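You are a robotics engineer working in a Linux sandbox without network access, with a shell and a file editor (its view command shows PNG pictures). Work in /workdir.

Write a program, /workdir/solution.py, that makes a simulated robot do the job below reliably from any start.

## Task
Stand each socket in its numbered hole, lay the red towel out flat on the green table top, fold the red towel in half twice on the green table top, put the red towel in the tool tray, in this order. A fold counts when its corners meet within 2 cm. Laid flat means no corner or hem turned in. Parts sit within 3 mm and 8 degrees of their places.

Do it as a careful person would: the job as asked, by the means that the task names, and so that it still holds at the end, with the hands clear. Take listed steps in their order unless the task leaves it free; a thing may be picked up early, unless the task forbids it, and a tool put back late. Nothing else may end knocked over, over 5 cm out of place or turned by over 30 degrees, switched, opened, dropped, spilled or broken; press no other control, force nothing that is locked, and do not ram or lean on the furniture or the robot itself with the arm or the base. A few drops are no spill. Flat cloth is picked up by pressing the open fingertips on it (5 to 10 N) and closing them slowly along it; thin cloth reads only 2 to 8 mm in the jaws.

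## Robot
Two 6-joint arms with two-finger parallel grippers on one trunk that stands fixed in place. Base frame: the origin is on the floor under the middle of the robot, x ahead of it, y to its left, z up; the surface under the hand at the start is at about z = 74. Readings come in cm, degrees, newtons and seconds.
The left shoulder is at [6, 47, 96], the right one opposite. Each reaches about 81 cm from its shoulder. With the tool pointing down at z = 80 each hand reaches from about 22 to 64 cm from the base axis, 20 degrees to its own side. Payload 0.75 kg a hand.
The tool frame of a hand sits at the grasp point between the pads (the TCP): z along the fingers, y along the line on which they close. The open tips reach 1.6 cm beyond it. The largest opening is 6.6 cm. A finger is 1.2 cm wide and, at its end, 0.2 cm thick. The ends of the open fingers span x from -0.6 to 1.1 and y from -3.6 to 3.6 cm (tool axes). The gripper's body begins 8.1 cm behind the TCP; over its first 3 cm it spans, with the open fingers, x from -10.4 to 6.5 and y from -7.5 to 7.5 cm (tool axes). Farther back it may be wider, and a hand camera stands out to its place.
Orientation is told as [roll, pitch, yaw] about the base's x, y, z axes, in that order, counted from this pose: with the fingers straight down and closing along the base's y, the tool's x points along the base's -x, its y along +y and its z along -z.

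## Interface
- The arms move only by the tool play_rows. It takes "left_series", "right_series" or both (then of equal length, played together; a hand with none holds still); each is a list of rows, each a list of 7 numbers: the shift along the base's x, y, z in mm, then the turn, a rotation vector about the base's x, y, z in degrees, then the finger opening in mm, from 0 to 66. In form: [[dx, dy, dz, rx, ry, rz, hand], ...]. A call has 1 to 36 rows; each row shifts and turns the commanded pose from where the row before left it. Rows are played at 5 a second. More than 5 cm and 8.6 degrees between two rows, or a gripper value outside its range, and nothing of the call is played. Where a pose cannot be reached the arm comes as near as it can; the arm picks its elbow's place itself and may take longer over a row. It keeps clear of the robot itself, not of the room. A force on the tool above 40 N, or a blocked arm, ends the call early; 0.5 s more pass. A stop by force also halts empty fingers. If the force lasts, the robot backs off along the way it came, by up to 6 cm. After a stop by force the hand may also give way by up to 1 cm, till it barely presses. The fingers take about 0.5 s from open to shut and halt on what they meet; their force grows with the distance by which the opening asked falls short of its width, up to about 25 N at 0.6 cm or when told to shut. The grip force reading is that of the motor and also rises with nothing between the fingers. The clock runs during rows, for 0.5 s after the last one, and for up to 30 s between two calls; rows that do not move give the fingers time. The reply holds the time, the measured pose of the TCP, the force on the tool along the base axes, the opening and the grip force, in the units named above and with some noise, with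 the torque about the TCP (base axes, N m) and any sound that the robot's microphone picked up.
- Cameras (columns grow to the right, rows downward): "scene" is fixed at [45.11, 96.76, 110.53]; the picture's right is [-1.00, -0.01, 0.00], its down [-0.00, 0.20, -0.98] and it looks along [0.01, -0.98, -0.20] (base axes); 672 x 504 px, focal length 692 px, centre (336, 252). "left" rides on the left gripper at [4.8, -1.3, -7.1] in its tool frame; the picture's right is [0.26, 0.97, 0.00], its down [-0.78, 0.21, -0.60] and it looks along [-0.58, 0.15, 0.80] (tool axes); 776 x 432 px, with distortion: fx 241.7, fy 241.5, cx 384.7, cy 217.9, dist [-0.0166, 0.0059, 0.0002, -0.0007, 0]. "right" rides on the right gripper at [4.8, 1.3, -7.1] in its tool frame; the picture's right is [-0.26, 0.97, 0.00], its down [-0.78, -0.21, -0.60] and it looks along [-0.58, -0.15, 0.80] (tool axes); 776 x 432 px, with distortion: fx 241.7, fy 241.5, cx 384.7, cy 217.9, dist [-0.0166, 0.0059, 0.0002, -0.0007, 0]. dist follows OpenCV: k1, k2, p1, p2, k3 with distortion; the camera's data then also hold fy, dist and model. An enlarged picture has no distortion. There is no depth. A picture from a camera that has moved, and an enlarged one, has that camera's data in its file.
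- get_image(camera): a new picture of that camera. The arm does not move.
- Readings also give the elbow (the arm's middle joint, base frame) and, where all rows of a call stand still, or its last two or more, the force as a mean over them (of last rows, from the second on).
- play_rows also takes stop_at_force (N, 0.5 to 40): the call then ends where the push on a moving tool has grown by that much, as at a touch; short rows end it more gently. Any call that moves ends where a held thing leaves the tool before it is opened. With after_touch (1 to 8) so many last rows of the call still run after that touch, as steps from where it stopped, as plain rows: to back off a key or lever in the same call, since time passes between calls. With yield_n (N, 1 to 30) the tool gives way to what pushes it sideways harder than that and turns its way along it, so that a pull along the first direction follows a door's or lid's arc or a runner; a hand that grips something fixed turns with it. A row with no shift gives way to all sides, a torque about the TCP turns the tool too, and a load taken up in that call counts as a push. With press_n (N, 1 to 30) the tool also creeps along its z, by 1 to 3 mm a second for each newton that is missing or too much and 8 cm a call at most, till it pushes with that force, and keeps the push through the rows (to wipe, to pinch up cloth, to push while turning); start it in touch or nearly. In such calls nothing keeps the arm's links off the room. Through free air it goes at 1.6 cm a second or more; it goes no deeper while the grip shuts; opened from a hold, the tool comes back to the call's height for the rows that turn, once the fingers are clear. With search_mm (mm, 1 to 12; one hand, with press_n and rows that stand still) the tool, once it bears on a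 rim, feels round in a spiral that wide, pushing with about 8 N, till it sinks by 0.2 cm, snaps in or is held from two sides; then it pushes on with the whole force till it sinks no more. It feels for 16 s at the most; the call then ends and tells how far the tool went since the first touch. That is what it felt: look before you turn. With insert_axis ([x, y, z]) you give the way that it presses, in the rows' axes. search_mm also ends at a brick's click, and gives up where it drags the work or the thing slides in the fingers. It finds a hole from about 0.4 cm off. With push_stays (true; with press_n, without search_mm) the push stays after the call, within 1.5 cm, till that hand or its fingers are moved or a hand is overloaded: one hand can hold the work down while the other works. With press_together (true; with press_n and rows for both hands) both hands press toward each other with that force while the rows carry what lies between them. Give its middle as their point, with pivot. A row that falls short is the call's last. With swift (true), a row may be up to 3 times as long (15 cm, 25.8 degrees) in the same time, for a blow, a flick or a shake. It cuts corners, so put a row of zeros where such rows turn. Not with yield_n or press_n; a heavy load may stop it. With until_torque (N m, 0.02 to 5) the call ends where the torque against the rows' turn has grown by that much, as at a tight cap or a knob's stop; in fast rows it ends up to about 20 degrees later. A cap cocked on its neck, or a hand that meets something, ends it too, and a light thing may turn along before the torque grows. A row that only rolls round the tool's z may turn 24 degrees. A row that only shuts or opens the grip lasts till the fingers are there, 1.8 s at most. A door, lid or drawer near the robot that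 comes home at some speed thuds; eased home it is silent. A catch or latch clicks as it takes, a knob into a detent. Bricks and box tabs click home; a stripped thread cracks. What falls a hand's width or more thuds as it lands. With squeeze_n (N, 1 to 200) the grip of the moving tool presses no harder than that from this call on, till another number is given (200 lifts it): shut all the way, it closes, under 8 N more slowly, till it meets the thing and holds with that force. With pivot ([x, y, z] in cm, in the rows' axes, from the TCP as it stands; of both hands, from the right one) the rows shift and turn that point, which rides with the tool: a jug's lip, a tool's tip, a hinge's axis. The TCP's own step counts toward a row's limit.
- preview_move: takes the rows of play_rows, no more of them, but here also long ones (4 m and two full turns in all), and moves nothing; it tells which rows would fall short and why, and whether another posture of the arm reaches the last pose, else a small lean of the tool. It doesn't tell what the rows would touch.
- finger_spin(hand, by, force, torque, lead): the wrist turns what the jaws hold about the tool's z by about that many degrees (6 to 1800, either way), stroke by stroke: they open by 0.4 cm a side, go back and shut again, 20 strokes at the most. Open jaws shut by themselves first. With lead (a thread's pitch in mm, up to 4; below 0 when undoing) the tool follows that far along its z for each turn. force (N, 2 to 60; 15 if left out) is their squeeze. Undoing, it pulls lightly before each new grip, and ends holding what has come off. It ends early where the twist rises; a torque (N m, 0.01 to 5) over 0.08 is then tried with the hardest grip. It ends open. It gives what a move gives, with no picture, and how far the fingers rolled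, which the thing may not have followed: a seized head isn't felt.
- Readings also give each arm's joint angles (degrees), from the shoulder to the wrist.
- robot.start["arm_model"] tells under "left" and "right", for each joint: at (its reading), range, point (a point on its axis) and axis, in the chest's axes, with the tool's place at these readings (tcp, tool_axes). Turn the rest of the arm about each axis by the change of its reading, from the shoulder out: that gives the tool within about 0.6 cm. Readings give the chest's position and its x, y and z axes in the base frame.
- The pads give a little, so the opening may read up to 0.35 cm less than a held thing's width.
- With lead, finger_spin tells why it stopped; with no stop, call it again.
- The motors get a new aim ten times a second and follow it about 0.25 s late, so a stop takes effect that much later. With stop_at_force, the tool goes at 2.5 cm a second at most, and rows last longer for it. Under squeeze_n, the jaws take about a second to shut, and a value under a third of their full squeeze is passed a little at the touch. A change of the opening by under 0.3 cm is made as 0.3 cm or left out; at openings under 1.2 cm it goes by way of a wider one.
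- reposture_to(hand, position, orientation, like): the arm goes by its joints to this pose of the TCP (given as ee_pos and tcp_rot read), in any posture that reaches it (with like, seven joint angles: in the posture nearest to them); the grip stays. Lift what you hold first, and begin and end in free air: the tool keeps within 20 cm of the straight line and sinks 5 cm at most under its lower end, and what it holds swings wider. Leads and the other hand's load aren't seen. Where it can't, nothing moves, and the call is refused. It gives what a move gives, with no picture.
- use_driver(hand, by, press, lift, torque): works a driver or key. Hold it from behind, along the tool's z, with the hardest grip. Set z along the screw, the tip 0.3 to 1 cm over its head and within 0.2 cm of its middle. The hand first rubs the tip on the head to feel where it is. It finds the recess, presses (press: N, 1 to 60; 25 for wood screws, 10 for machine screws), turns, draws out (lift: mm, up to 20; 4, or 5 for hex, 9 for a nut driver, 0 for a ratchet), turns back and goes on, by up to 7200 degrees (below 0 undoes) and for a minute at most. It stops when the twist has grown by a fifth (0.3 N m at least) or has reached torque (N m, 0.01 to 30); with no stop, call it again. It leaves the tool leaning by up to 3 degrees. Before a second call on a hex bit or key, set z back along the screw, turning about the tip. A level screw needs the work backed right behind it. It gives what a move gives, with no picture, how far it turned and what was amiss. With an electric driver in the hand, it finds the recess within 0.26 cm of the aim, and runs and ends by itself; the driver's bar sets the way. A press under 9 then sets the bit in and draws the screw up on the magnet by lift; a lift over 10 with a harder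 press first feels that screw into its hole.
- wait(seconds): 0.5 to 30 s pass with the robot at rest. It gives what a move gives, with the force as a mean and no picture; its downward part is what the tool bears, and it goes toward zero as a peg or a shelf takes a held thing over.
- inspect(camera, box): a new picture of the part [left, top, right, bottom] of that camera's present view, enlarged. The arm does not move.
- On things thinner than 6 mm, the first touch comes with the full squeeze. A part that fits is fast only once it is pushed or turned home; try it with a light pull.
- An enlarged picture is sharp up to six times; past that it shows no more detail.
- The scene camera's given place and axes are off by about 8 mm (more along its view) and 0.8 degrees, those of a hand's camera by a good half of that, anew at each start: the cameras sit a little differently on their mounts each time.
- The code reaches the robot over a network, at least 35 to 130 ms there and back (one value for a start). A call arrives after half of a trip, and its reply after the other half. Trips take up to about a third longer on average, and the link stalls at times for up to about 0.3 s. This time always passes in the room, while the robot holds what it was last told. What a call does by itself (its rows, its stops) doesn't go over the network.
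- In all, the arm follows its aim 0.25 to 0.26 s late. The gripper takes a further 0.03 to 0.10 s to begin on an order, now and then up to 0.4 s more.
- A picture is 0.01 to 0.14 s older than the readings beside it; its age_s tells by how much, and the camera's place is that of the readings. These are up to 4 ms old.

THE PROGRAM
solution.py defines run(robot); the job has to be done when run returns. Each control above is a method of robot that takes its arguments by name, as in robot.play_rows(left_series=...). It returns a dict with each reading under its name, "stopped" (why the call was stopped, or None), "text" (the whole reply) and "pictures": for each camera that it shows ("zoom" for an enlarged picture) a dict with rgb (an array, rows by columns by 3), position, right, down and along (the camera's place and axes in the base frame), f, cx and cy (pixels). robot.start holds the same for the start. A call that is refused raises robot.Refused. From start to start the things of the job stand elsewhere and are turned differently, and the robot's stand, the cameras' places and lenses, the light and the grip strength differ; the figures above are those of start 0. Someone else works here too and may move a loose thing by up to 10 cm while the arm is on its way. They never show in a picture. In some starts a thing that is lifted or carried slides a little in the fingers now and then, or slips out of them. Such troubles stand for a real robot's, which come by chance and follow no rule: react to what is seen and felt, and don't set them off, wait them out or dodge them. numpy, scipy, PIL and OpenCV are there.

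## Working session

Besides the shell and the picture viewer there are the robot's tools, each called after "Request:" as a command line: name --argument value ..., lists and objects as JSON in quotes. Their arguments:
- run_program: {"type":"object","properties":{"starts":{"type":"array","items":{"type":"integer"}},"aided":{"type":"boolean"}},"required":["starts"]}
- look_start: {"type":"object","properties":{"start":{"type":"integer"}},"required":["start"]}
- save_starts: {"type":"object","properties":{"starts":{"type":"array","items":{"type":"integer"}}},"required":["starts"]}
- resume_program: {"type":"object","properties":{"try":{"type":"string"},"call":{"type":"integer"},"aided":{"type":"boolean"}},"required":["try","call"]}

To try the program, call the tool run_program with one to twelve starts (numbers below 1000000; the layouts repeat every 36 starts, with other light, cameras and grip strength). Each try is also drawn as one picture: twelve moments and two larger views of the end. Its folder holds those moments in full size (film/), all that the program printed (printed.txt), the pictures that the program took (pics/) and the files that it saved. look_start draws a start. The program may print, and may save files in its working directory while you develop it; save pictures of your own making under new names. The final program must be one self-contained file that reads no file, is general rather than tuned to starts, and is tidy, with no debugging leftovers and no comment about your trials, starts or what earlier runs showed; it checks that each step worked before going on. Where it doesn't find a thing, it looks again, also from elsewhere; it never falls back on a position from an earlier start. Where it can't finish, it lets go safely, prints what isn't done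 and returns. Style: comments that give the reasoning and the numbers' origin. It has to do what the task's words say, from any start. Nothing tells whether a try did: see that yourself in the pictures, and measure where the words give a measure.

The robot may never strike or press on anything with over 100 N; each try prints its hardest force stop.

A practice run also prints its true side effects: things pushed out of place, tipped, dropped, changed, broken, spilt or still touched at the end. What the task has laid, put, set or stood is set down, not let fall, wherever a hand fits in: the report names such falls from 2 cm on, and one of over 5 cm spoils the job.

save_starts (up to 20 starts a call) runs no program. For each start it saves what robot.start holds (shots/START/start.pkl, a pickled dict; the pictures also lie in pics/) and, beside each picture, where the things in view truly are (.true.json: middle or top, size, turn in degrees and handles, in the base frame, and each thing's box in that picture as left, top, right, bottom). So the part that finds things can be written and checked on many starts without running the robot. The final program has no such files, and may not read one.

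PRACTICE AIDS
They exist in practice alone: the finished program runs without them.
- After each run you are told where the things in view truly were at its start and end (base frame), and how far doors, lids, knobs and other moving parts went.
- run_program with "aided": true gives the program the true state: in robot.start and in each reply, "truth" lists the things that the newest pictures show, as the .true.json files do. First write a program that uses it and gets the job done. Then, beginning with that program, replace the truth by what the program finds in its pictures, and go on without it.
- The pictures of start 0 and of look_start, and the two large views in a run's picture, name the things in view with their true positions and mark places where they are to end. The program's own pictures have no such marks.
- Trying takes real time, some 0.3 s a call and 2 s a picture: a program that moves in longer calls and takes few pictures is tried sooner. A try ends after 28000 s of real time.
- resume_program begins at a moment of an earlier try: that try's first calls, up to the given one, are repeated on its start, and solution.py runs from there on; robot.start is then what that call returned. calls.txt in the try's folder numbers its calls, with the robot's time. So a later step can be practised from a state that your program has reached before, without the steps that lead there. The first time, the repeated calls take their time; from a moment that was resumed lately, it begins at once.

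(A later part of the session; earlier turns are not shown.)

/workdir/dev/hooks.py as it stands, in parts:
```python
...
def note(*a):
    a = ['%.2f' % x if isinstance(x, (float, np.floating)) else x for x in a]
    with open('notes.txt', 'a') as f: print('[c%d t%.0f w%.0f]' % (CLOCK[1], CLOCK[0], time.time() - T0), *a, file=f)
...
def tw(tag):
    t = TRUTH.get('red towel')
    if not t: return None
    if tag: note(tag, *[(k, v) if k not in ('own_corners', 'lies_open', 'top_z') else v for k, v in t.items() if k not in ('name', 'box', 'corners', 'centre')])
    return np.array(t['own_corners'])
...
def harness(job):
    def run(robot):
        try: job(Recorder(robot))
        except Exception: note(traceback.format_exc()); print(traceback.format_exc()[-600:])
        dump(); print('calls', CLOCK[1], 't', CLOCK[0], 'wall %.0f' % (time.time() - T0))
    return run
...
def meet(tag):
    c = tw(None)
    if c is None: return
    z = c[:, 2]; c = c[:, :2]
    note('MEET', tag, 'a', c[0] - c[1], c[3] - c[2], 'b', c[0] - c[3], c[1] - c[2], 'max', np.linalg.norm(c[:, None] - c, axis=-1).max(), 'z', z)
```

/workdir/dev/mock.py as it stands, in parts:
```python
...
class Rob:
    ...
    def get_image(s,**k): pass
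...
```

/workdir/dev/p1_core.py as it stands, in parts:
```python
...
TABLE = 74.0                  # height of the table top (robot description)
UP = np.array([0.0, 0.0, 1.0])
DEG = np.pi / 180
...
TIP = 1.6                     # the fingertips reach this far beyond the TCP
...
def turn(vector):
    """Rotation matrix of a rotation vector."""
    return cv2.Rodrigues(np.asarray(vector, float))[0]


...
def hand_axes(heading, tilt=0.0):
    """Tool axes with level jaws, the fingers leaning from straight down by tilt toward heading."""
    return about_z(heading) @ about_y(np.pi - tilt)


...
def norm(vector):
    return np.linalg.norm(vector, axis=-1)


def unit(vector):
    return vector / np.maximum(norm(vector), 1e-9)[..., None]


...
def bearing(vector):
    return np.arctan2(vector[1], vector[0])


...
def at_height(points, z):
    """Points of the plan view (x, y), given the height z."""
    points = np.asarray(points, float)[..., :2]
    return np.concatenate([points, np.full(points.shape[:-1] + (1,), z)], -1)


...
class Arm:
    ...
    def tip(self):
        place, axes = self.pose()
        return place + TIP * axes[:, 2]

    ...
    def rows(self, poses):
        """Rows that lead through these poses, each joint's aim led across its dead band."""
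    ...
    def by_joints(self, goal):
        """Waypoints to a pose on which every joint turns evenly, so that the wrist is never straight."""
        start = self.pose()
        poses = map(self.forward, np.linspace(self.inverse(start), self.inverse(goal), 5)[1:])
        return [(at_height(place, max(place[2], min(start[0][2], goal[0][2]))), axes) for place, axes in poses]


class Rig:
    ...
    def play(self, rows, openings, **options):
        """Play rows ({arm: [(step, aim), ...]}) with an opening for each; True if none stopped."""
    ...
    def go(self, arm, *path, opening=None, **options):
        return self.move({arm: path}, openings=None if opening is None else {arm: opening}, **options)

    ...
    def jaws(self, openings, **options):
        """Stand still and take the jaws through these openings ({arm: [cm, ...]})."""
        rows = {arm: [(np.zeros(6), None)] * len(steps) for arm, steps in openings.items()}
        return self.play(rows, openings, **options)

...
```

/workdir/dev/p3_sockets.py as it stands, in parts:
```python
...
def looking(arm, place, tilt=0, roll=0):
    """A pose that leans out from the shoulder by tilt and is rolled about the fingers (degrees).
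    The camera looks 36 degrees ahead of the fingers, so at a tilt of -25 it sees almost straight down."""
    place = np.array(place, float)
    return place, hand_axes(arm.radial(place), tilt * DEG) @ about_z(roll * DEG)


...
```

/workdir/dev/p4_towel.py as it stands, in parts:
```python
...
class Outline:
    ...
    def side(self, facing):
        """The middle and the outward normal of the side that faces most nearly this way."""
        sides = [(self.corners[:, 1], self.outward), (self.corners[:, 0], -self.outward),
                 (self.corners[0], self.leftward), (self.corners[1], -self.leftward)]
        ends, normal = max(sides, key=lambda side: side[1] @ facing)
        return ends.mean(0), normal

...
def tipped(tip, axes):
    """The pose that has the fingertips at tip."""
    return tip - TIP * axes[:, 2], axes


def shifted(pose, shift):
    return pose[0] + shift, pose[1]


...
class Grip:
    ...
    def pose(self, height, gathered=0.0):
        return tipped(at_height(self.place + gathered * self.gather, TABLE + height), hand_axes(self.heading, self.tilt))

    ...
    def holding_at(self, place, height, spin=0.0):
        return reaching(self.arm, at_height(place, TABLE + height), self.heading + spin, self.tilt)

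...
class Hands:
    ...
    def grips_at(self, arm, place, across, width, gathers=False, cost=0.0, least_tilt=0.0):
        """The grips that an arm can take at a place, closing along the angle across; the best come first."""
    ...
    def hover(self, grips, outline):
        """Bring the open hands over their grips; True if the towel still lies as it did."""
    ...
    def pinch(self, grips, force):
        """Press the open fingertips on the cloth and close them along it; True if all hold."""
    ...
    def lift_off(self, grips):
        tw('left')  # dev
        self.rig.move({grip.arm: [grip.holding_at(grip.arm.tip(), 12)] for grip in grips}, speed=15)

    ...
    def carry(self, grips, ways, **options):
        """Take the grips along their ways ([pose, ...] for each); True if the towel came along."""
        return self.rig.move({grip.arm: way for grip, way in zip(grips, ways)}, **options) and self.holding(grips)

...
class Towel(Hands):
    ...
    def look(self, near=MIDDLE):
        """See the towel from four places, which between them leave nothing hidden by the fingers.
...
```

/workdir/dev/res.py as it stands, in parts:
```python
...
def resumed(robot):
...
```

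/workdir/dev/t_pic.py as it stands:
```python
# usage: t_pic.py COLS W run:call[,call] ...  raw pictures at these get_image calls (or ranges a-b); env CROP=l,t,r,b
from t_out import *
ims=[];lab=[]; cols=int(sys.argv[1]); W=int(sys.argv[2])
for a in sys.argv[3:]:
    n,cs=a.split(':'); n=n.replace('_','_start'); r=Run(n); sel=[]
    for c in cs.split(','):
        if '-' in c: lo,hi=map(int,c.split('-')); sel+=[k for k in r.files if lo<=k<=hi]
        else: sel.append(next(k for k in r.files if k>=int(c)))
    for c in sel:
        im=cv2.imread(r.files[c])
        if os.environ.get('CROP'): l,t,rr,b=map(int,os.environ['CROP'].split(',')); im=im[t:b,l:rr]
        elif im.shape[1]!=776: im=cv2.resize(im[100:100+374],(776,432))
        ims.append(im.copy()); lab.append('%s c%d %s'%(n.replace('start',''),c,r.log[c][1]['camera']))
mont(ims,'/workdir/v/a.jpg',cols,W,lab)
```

View /workdir/v/a.jpg

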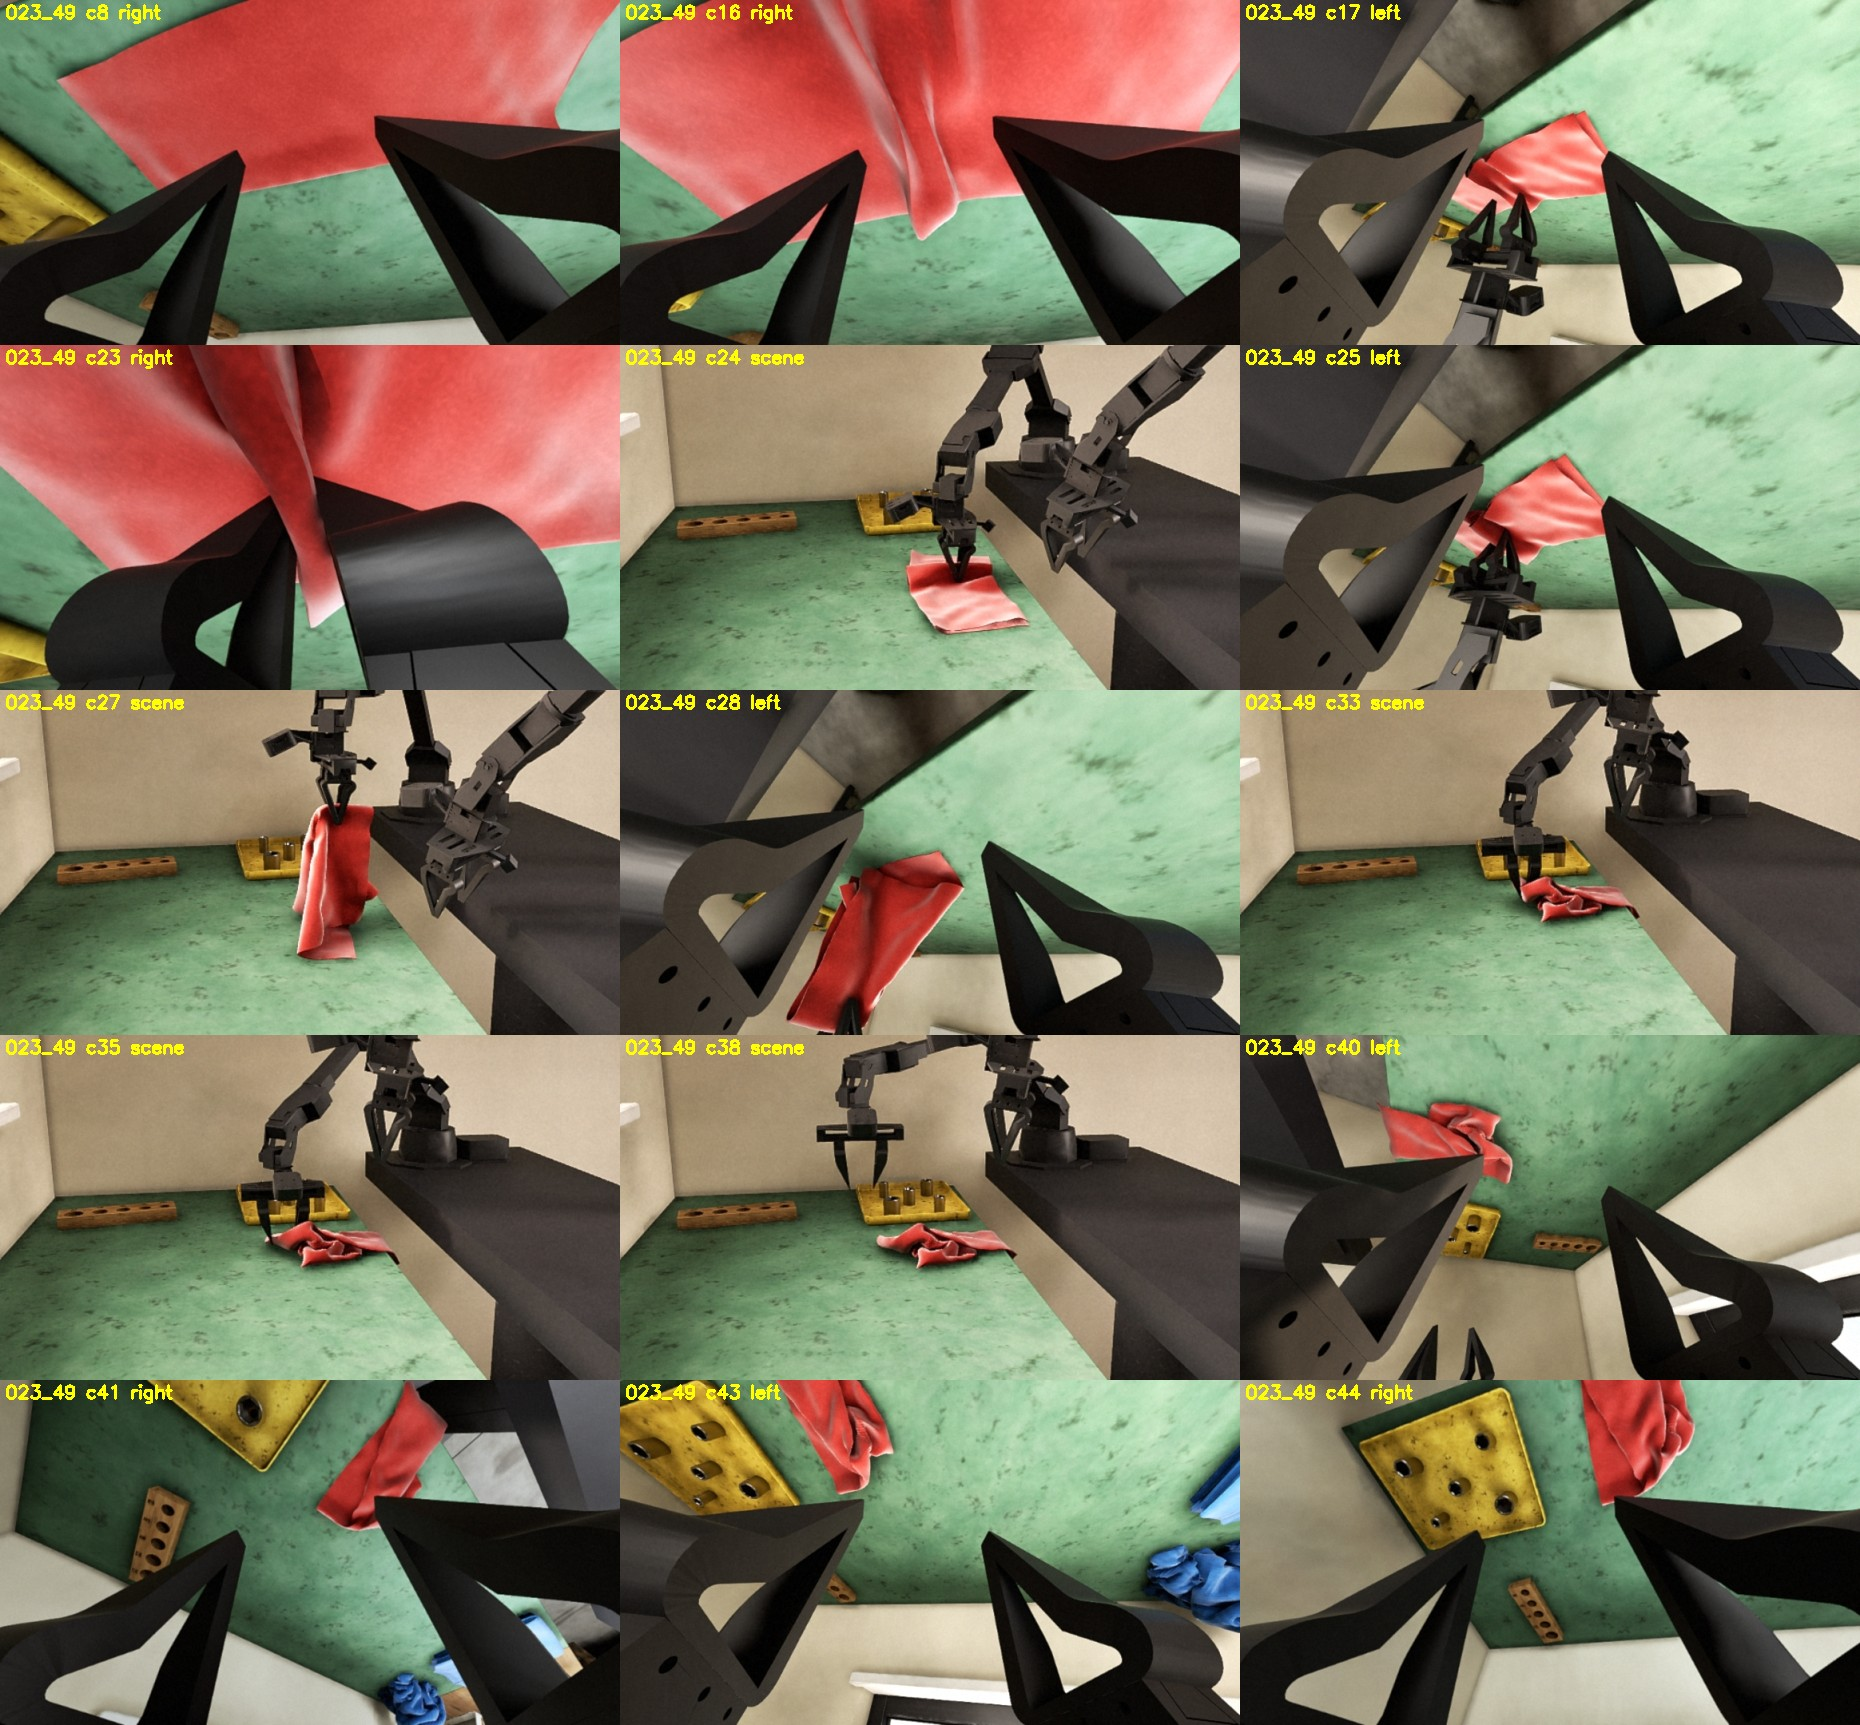

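```bash
cd /workdir/dev
cat > e19.py <<'E'
from p4_towel import *  # dev
from hooks import *  # dev

class T(Towel):
    def shot(self, left=True):
        self.rig.robot.get_image(camera='scene')
        if left: self.rig.look(self.rig.left)

    def arc(self, inner, outer, force):
        rig, outline, arm = self.rig, self.outline, self.rig.right
        edge, normal = outline.side(np.array([0, -1]))
        other, forward = outline.side(np.array([0, 1]))
        width = inner + outer
        grips = self.grips_at(arm, edge - (inner - width / 2) * normal, bearing(-normal), width, True)[:1]
        grip = grips[0]
        note('ARC', inner, outer, edge, other, outline.corners.ravel())
        self.hover(grips, outline)
        rig.go(rig.left, *rig.left.by_joints(looking(rig.left, (26, 28, 88), 20, 0)), speed=20)
        self.pinch(grips, force)
        self.shot(False); rig.look(arm)
        start, end = arm.tip()[:2], other - inner * forward
        r = norm(end - start) / 2
        way = [grip.holding_at(start + s * (end - start), h) for s, h in ((0.02, 2.5), (0.25, 0.55 * r), (0.5, 0.85 * r))]
        self.carry(grips, [way], speed=8)
        tw('up'); self.shot()
        way = [grip.holding_at(start + s * (end - start), h) for s, h in ((0.75, 0.5 * r), (0.97, 2.5), (1, 1.4))]
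        self.carry(grips, [way], speed=7, rest=1)
        note('tip', arm.tip(), end); tw('down'); self.shot(); rig.look(arm)
        rig.jaws({arm: [2.0, 4.0, 6.5, 6.5]})
        tw('opened'); self.shot(); rig.look(arm)
        rig.go(arm, shifted(arm.pose(), 4 * UP), speed=5)
        self.lift_off(grips)
        self.shot()

def job(robot):
    rig = resumed(robot)
    t = T(rig, np.array([38.6, -46.9, 1.62]), np.array([75, -45, 0, 76.6, 0, 0]))
    t.look()
    t.arc(4.0, 0.8, 4.0)
    t.look(0)
    meet('fold2')

run = harness(job)
E
./build.sh p1_core.py p2_vision.py p3_sockets.py p4_towel.py hooks.py res.py e19.py
```

```text
2171 lines
```

Request:
resume_program --try "020_start49" --call 113 --aided true

```text
start 49: the program ran to its end; ended at 223 s after 37 calls; force stops 0; side effects: none; picture: runs/024_start49/film.png
truly, at the start (base frame, cm): socket block middle [76.6, -41.0, 75.3], turned 9.0 degrees; thirteen millimetre socket middle [44.3, -53.6, 76.3], turned -88.0 degrees; seventeen millimetre socket middle [33.3, -38.5, 76.3], turned -88.0 degrees; nineteen millimetre socket middle [39.0, -46.3, 76.3], turned -88.0 degrees; twenty-two millimetre socket middle [33.8, -54.0, 76.3], turned -88.0 degrees; twenty-seven millimetre socket middle [43.8, -38.6, 76.3], turned -88.0 degrees; red towel middle [46.5, -21.3, 75.4], its own corners [[40.6, -19.1, 74.1], [40.0, -32.1, 77.6], [51.5, -35.0, 74.1], [58.9, -11.7, 74.1]], 38% lying open; green table top top [60.0, 7.7, 74.0], turned 90.0 degrees; tray top [39.0, -46.8, 74.4], turned -88.0 degrees; tool tray middle [39.0, -46.8, 75.1], turned -88.0 degrees
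truly, at the end (base frame, cm): socket block middle [76.6, -41.0, 75.3], turned 9.0 degrees; thirteen millimetre socket middle [44.3, -53.6, 76.3], turned -88.0 degrees; seventeen millimetre socket middle [33.3, -38.5, 76.3], turned -88.0 degrees; nineteen millimetre socket middle [39.0, -46.3, 76.3], turned -88.0 degrees; twenty-two millimetre socket middle [33.8, -54.0, 76.3], turned -88.0 degrees; twenty-seven millimetre socket middle [43.8, -38.6, 76.3], turned -88.0 degrees; red towel middle [35.6, 3.7, 74.5], its own corners [[29.2, 12.8, 75.5], [32.6, -7.7, 74.3], [29.3, 16.5, 74.1], [29.1, 15.8, 74.1]], 32% lying open; green table top top [60.0, 7.7, 74.0], turned 90.0 degrees; tray top [39.0, -46.8, 74.4], turned -88.0 degrees; tool tray middle [39.0, -46.8, 75.1], turned -88.0 degrees
calls 37 t 223.3 wall 98
```

```bash
cd /workdir/dev; cut -c1-230 ../runs/024_start49/notes.txt; python3 t_pic.py 3 620 024_49:9-33
```

```text
[c0 t0 w3] RESUMED 020_start49 113
[c0 t0 w3] wall -64.25 24.00
[c6 t191 w16] OUTLINE area 582 middle [35.51 -3.15] [14.72 14.91] [39.9  39.43] 1.10 1
[c6 t191 w16] seen 75.70 [[29.4, -22.8, 74.4], [29.6, -22.6, 74.1], [30.0, 16.9, 74.1], [29.7, 16.2, 74.1]] 0.51
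[c6 t191 w16] ARC 4.00 0.80 [ 35.65 -22.88] [35.24 16.78] [ 27.88  16.97  42.59  16.58  28.19 -22.92  43.1  -22.84]
[c14 t203 w43] pinch ('right', 0, 0, 0.52, 0.22, 23.4) 4.00 [(0.22, 23.4)]
[c14 t203 w43] pinched 76.40 [[30.7, -21.9, 74.6], [29.8, -21.8, 74.1], [29.9, 16.3, 74.1], [29.6, 15.6, 74.1]] 0.50
[c17 t207 w55] up 88.30 [[29.9, -5.1, 87.1], [28.5, -10.2, 74.2], [29.9, 16.3, 74.1], [29.6, 15.6, 74.1]] 0.38
[c20 t211 w69] tip [35.23 12.32 74.84] [35.28 12.78]
[c20 t211 w69] down 76.80 [[30.2, 9.0, 74.6], [32.6, -5.8, 74.3], [29.4, 18.3, 74.1], [29.2, 17.6, 74.1]] 0.32
[c24 t213 w78] opened 76.80 [[30.1, 7.2, 75.0], [32.6, -7.5, 74.3], [29.4, 16.7, 74.1], [29.2, 16.0, 74.1]] 0.33
[c28 t215 w85] left 76.80 [[29.2, 12.8, 75.5], [32.6, -7.7, 74.3], [29.3, 16.5, 74.1], [29.1, 15.8, 74.1]] 0.32
[c37 t223 w98] OUTLINE area 358 middle [35.11  4.51] [14.42 17.13] [27.66 20.01] 1.63 None
[c37 t223 w98] seen 76.80 [[29.2, 12.8, 75.5], [32.6, -7.7, 74.3], [29.3, 16.5, 74.1], [29.1, 15.8, 74.1]] 0.32
[c37 t223 w98] MEET fold2 a [-3.4 20.5] [-0.2 -0.7] b [ 0.1 -3. ] [  3.3 -24.2] max 24.42 z [75.5 74.3 74.1 74.1]
```

View /workdir/v/a.jpg

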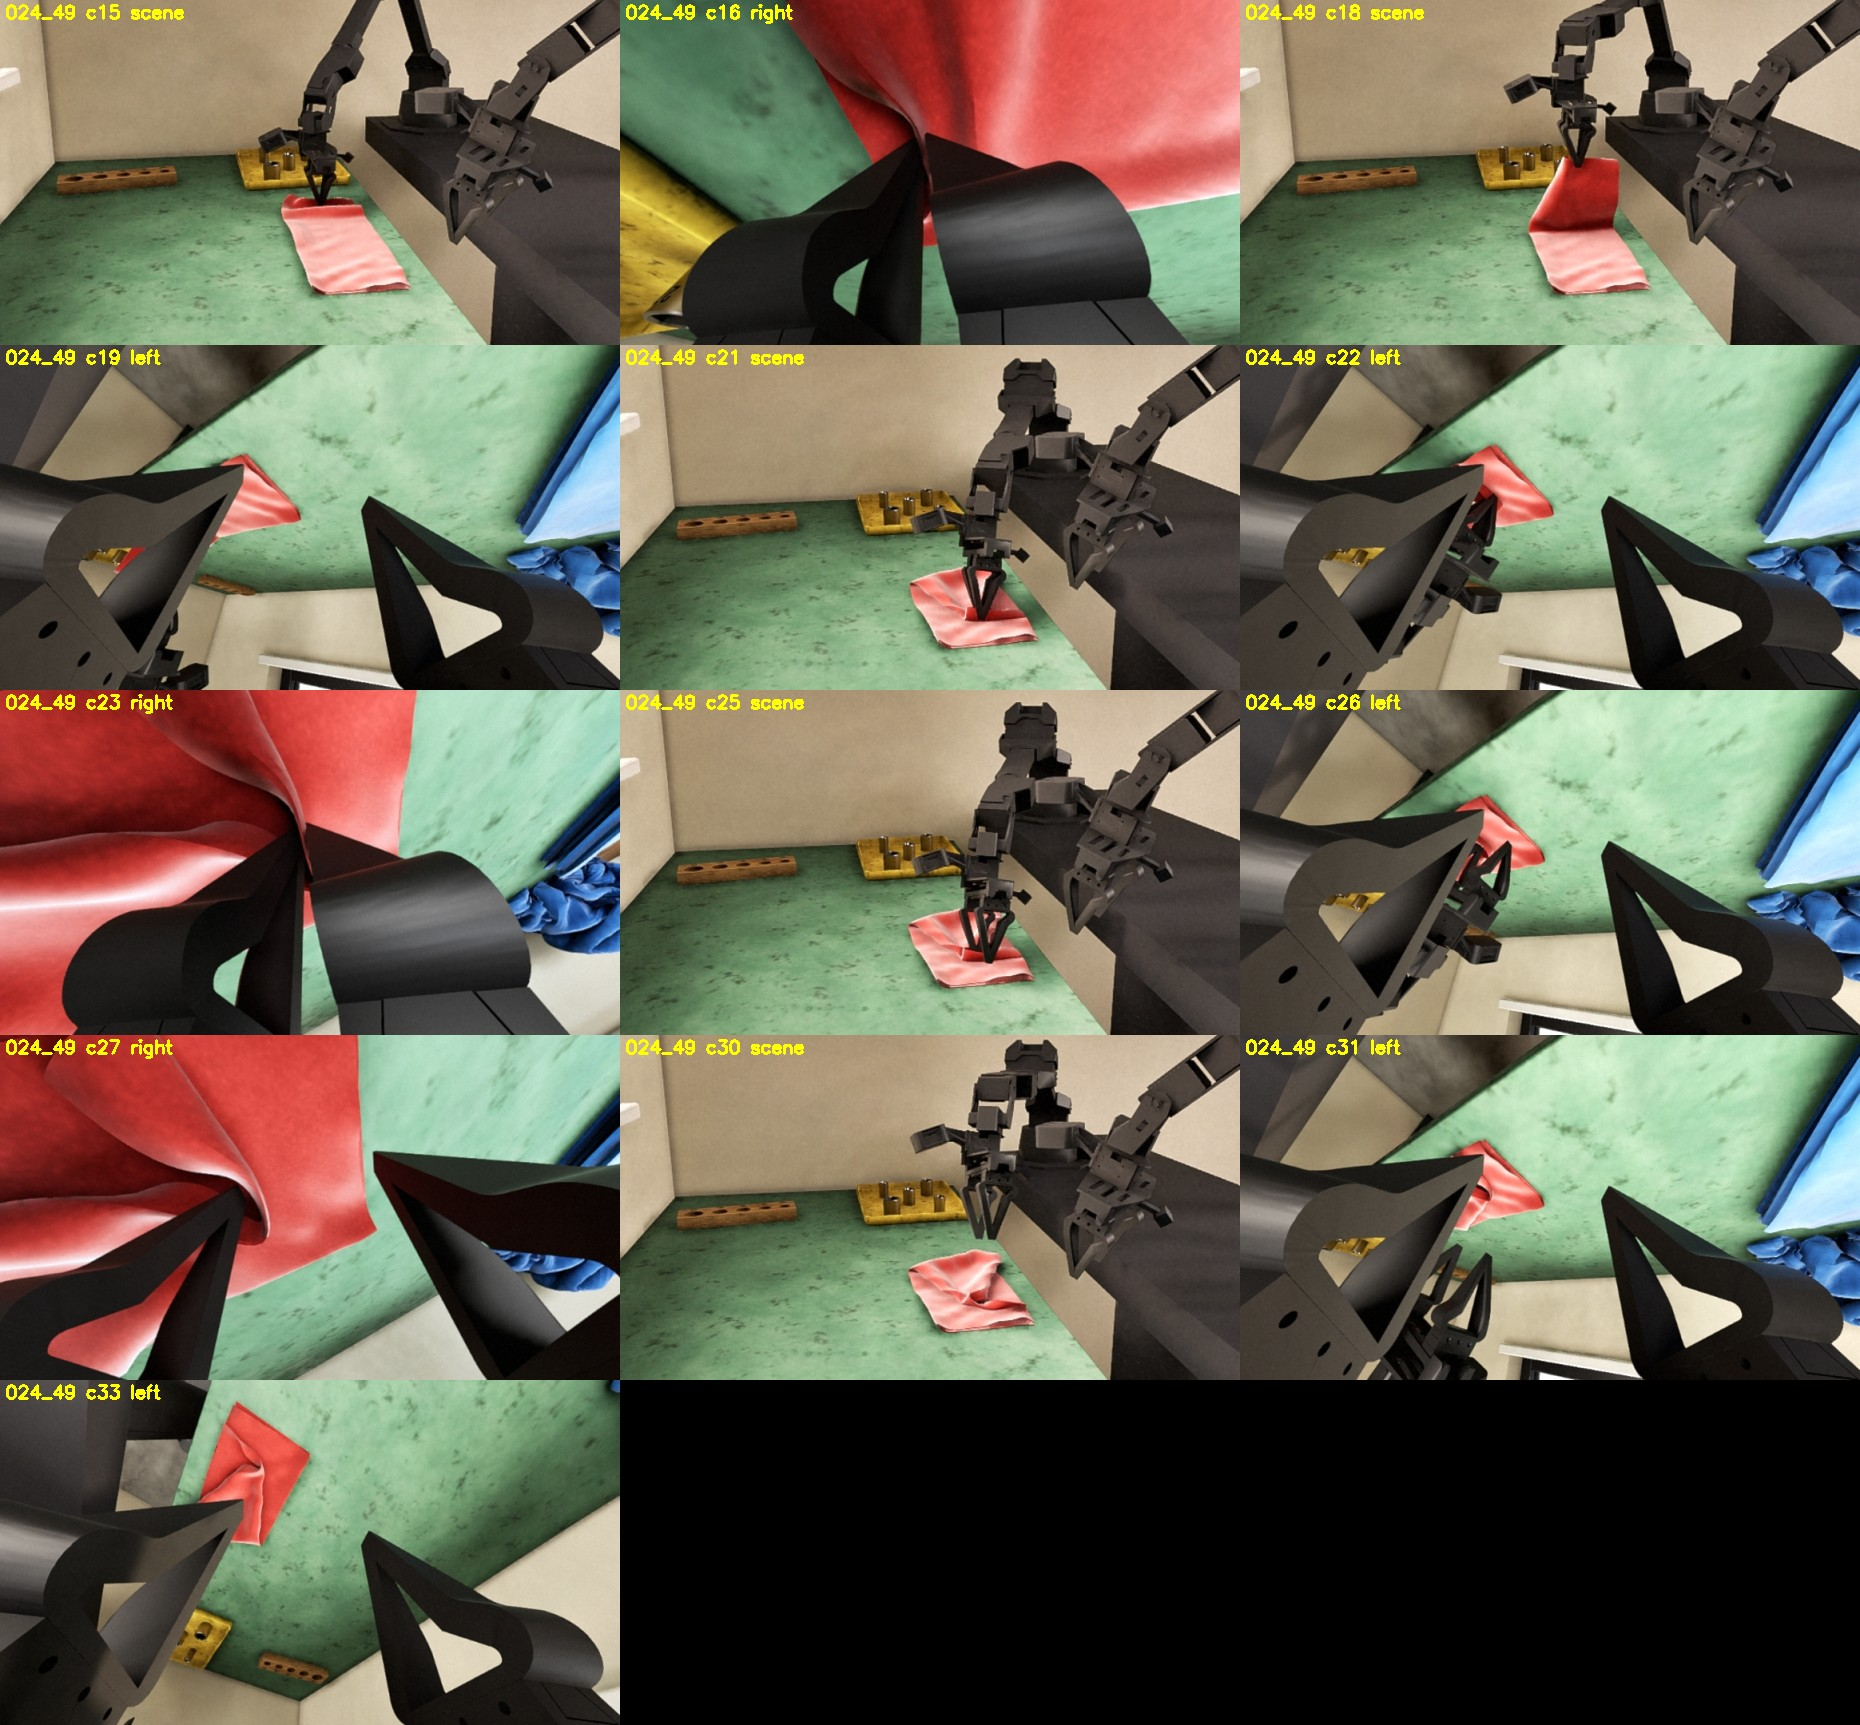

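```bash
cd /workdir/dev; CROP=250,140,450,300 python3 t_pic.py 2 800 023_49:17,25
```

```text
(no output)
```

View /workdir/v/a.jpg

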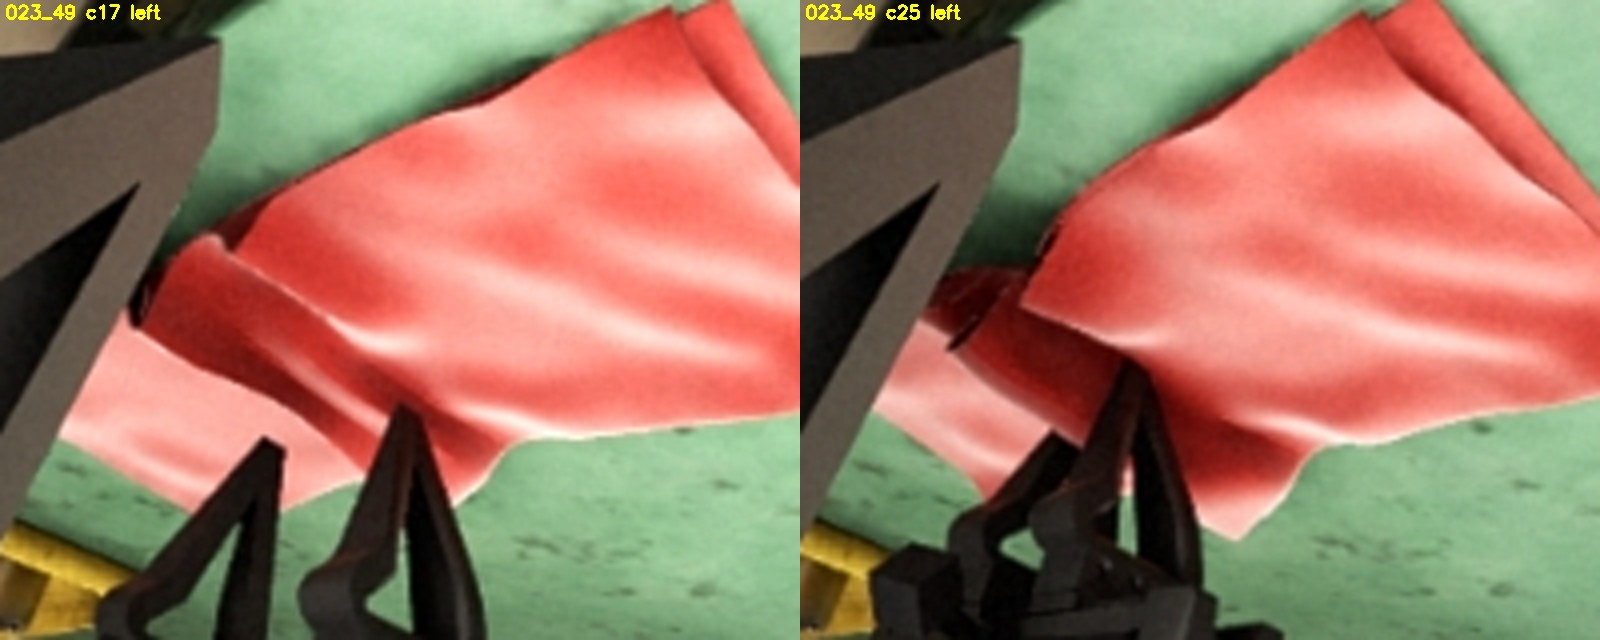

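```bash
cd /workdir/dev
cat > e20.py <<'E'
from p4_towel import *  # dev
from hooks import *  # dev

class Bite(Grip):
    roll = 0.0
    def pose(self, height, gathered=0.0):
        inward = at_height(unit(self.gather), 0)
        axes = turn(self.roll * np.cross(inward, UP)) @ hand_axes(self.heading, self.tilt)
        return tipped(at_height(self.place + gathered * self.gather, TABLE + height + np.sin(self.roll) * self.width / 2), axes)

class T(Towel):
    def shot(self, left=True):
        self.rig.robot.get_image(camera='scene')
        if left: self.rig.look(self.rig.left)

    def slide_jaws(self, grips, openings):
        shares = np.abs(np.subtract(openings, grips[0].arm.asked)) / grips[0].width
        self.rig.play({grip.arm: grip.arm.rows([shifted(grip.arm.pose(), share * at_height(grip.gather, -np.sin(grip.roll) * grip.width / 2)) for share in shares])
                       for grip in grips}, {grip.arm: openings for grip in grips})

    def arc(self, inner, outer, force, roll):
        rig, outline, arm = self.rig, self.outline, self.rig.right
        edge, normal = outline.side(np.array([0, -1]))
        other, forward = outline.side(np.array([0, 1]))
        width = inner + outer
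        g = self.grips_at(arm, edge - (inner - width / 2) * normal, bearing(-normal), width, True)[0]
        grip = Bite(arm, g.place, g.heading, g.tilt, g.width, g.gather); grip.roll = roll * DEG
        grips = [grip]
        note('ARC', inner, outer, roll, edge, other, grip.pose(0)[1][:, 1])
        self.hover(grips, outline)
        self.pinch(grips, force)
        rig.look(arm)
        rig.go(rig.left, *rig.left.by_joints(looking(rig.left, (30, 22, 92), 5, -25)), speed=20)
        start = arm.tip()[:2] + [0, -8]
        self.carry(grips, [[grip.holding_at(arm.tip(), 2.0), grip.holding_at(start, 2.0)]], speed=6)
        self.shot(False)
        c = tw('dragged'); other = other + [0, c[:, 1].max() + 0.1 - other[1] - 0.3]
        end = other - inner * forward
        r = norm(end - start) / 2
        way = [grip.holding_at(start + s * (end - start), h) for s, h in ((0.02, 2.5), (0.25, 0.55 * r), (0.5, 0.85 * r))]
        self.carry(grips, [way], speed=8)
        tw('up'); self.shot()
        way = [grip.holding_at(start + s * (end - start), h) for s, h in ((0.75, 0.55 * r), (0.97, 3.2), (1, 2.0))]
        self.carry(grips, [way], speed=7, rest=1)
        note('tip', arm.tip(), end); tw('down'); self.shot(); rig.look(arm)
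        rig.jaws({arm: [2.0, 4.0, 6.5, 6.5]})
        tw('opened'); self.shot(False); rig.look(arm)
        rig.go(arm, shifted(arm.pose(), 4 * UP), speed=5)
        self.lift_off(grips)
        self.shot()

def job(robot):
    rig = resumed(robot)
    t = T(rig, np.array([38.6, -46.9, 1.62]), np.array([75, -45, 0, 76.6, 0, 0]))
    t.look()
    t.arc(4.0, 0.8, 4.0, 7)
    t.look(0)
    meet('fold2')

run = harness(job)
E
./build.sh p1_core.py p2_vision.py p3_sockets.py p4_towel.py hooks.py res.py e20.py; python3 -c "
from e20 import *
class A: pass
g=Bite(A(),np.array([30.,0]),0,0,4.8,np.array([0,2.4])); g.roll=7*DEG
p,a=g.pose(0)
for s in (-1,1): print(p+a@[0,s*2.4,TIP])"
```

```text
2188 lines
[30.   -2.38 74.  ]
[30.    2.38 74.58]
```

Request:
resume_program --try "020_start49" --call 113 --aided true

```text
start 49: the program ran to its end; ended at 227 s after 38 calls; force stops 0; side effects: none; picture: runs/025_start49/film.png
truly, at the start (base frame, cm): socket block middle [76.6, -41.0, 75.3], turned 9.0 degrees; thirteen millimetre socket middle [44.3, -53.6, 76.3], turned -88.0 degrees; seventeen millimetre socket middle [33.3, -38.5, 76.3], turned -88.0 degrees; nineteen millimetre socket middle [39.0, -46.3, 76.3], turned -88.0 degrees; twenty-two millimetre socket middle [33.8, -54.0, 76.3], turned -88.0 degrees; twenty-seven millimetre socket middle [43.8, -38.6, 76.3], turned -88.0 degrees; red towel middle [46.5, -21.3, 75.4], its own corners [[40.6, -19.1, 74.1], [40.0, -32.1, 77.6], [51.5, -35.0, 74.1], [58.9, -11.7, 74.1]], 38% lying open; green table top top [60.0, 7.7, 74.0], turned 90.0 degrees; tray top [39.0, -46.8, 74.4], turned -88.0 degrees; tool tray middle [39.0, -46.8, 75.1], turned -88.0 degrees
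truly, at the end (base frame, cm): socket block middle [76.6, -41.0, 75.3], turned 9.0 degrees; thirteen millimetre socket middle [44.3, -53.6, 76.3], turned -88.0 degrees; seventeen millimetre socket middle [33.3, -38.5, 76.3], turned -88.0 degrees; nineteen millimetre socket middle [39.0, -46.3, 76.3], turned -88.0 degrees; twenty-two millimetre socket middle [33.8, -54.0, 76.3], turned -88.0 degrees; twenty-seven millimetre socket middle [43.8, -38.6, 76.3], turned -88.0 degrees; red towel middle [35.7, 0.7, 74.4], its own corners [[28.8, 8.3, 74.4], [28.8, 7.9, 75.0], [29.3, 12.0, 74.1], [29.1, 11.4, 74.1]], 28% lying open; green table top top [60.0, 7.7, 74.0], turned 90.0 degrees; tray top [39.0, -46.8, 74.4], turned -88.0 degrees; tool tray middle [39.0, -46.8, 75.1], turned -88.0 degrees
calls 38 t 226.5 wall 108
```

```bash
cd /workdir/dev; cut -c1-230 ../runs/025_start49/notes.txt; python3 t_pic.py 3 620 025_49:9-34
```

```text
[c0 t0 w2] RESUMED 020_start49 113
[c0 t0 w2] wall -64.25 24.00
[c6 t191 w11] OUTLINE area 582 middle [35.51 -3.15] [14.72 14.91] [39.9  39.43] 1.10 1
[c6 t191 w11] seen 75.70 [[29.4, -22.8, 74.4], [29.6, -22.6, 74.1], [30.0, 16.9, 74.1], [29.7, 16.2, 74.1]] 0.51
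[c6 t191 w11] ARC 4.00 0.80 7 [ 35.65 -22.88] [35.24 16.78] [-0.01  0.99  0.12]
[c14 t202 w31] pinch ('right', 0, 0, 0.64, 0.22, 23.1) 4.00 [(0.32, 11.7), (0.22, 23.1)]
[c14 t202 w31] pinched 76.20 [[30.6, -20.7, 75.9], [30.7, -20.8, 75.4], [30.0, 16.9, 74.1], [29.7, 16.2, 74.1]] 0.47
[c18 t206 w49] dragged 76.30 [[29.6, -27.8, 76.1], [29.8, -27.9, 75.6], [29.4, 11.6, 74.1], [29.1, 10.9, 74.1]] 0.50
[c19 t210 w62] up 88.40 [[31.1, -12.9, 87.7], [32.0, -13.6, 88.3], [29.4, 11.6, 74.1], [29.1, 10.8, 74.1]] 0.32
[c22 t214 w83] tip [34.94  6.83 75.42] [35.28  7.4 ]
[c22 t214 w83] down 77.30 [[29.0, 7.7, 76.1], [29.7, 7.0, 77.1], [29.3, 12.0, 74.1], [29.1, 11.4, 74.1]] 0.28
[c26 t216 w91] opened 76.10 [[28.8, 8.3, 74.4], [28.8, 7.9, 75.0], [29.3, 12.0, 74.1], [29.1, 11.4, 74.1]] 0.28
[c29 t218 w95] left 76.10 [[28.8, 8.3, 74.4], [28.8, 7.9, 75.0], [29.3, 12.0, 74.1], [29.1, 11.4, 74.1]] 0.28
[c38 t226 w108] OUTLINE area 313 middle [35.01  1.26] [14.62 14.94] [21.51 20.99] 0.61 None
[c38 t226 w108] seen 76.10 [[28.8, 8.3, 74.4], [28.8, 7.9, 75.0], [29.3, 12.0, 74.1], [29.1, 11.4, 74.1]] 0.28
[c38 t226 w108] MEET fold2 a [0.  0.4] [-0.2 -0.6] b [-0.3 -3.1] [-0.5 -4.1] max 4.13 z [74.4 75.  74.1 74.1]
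```

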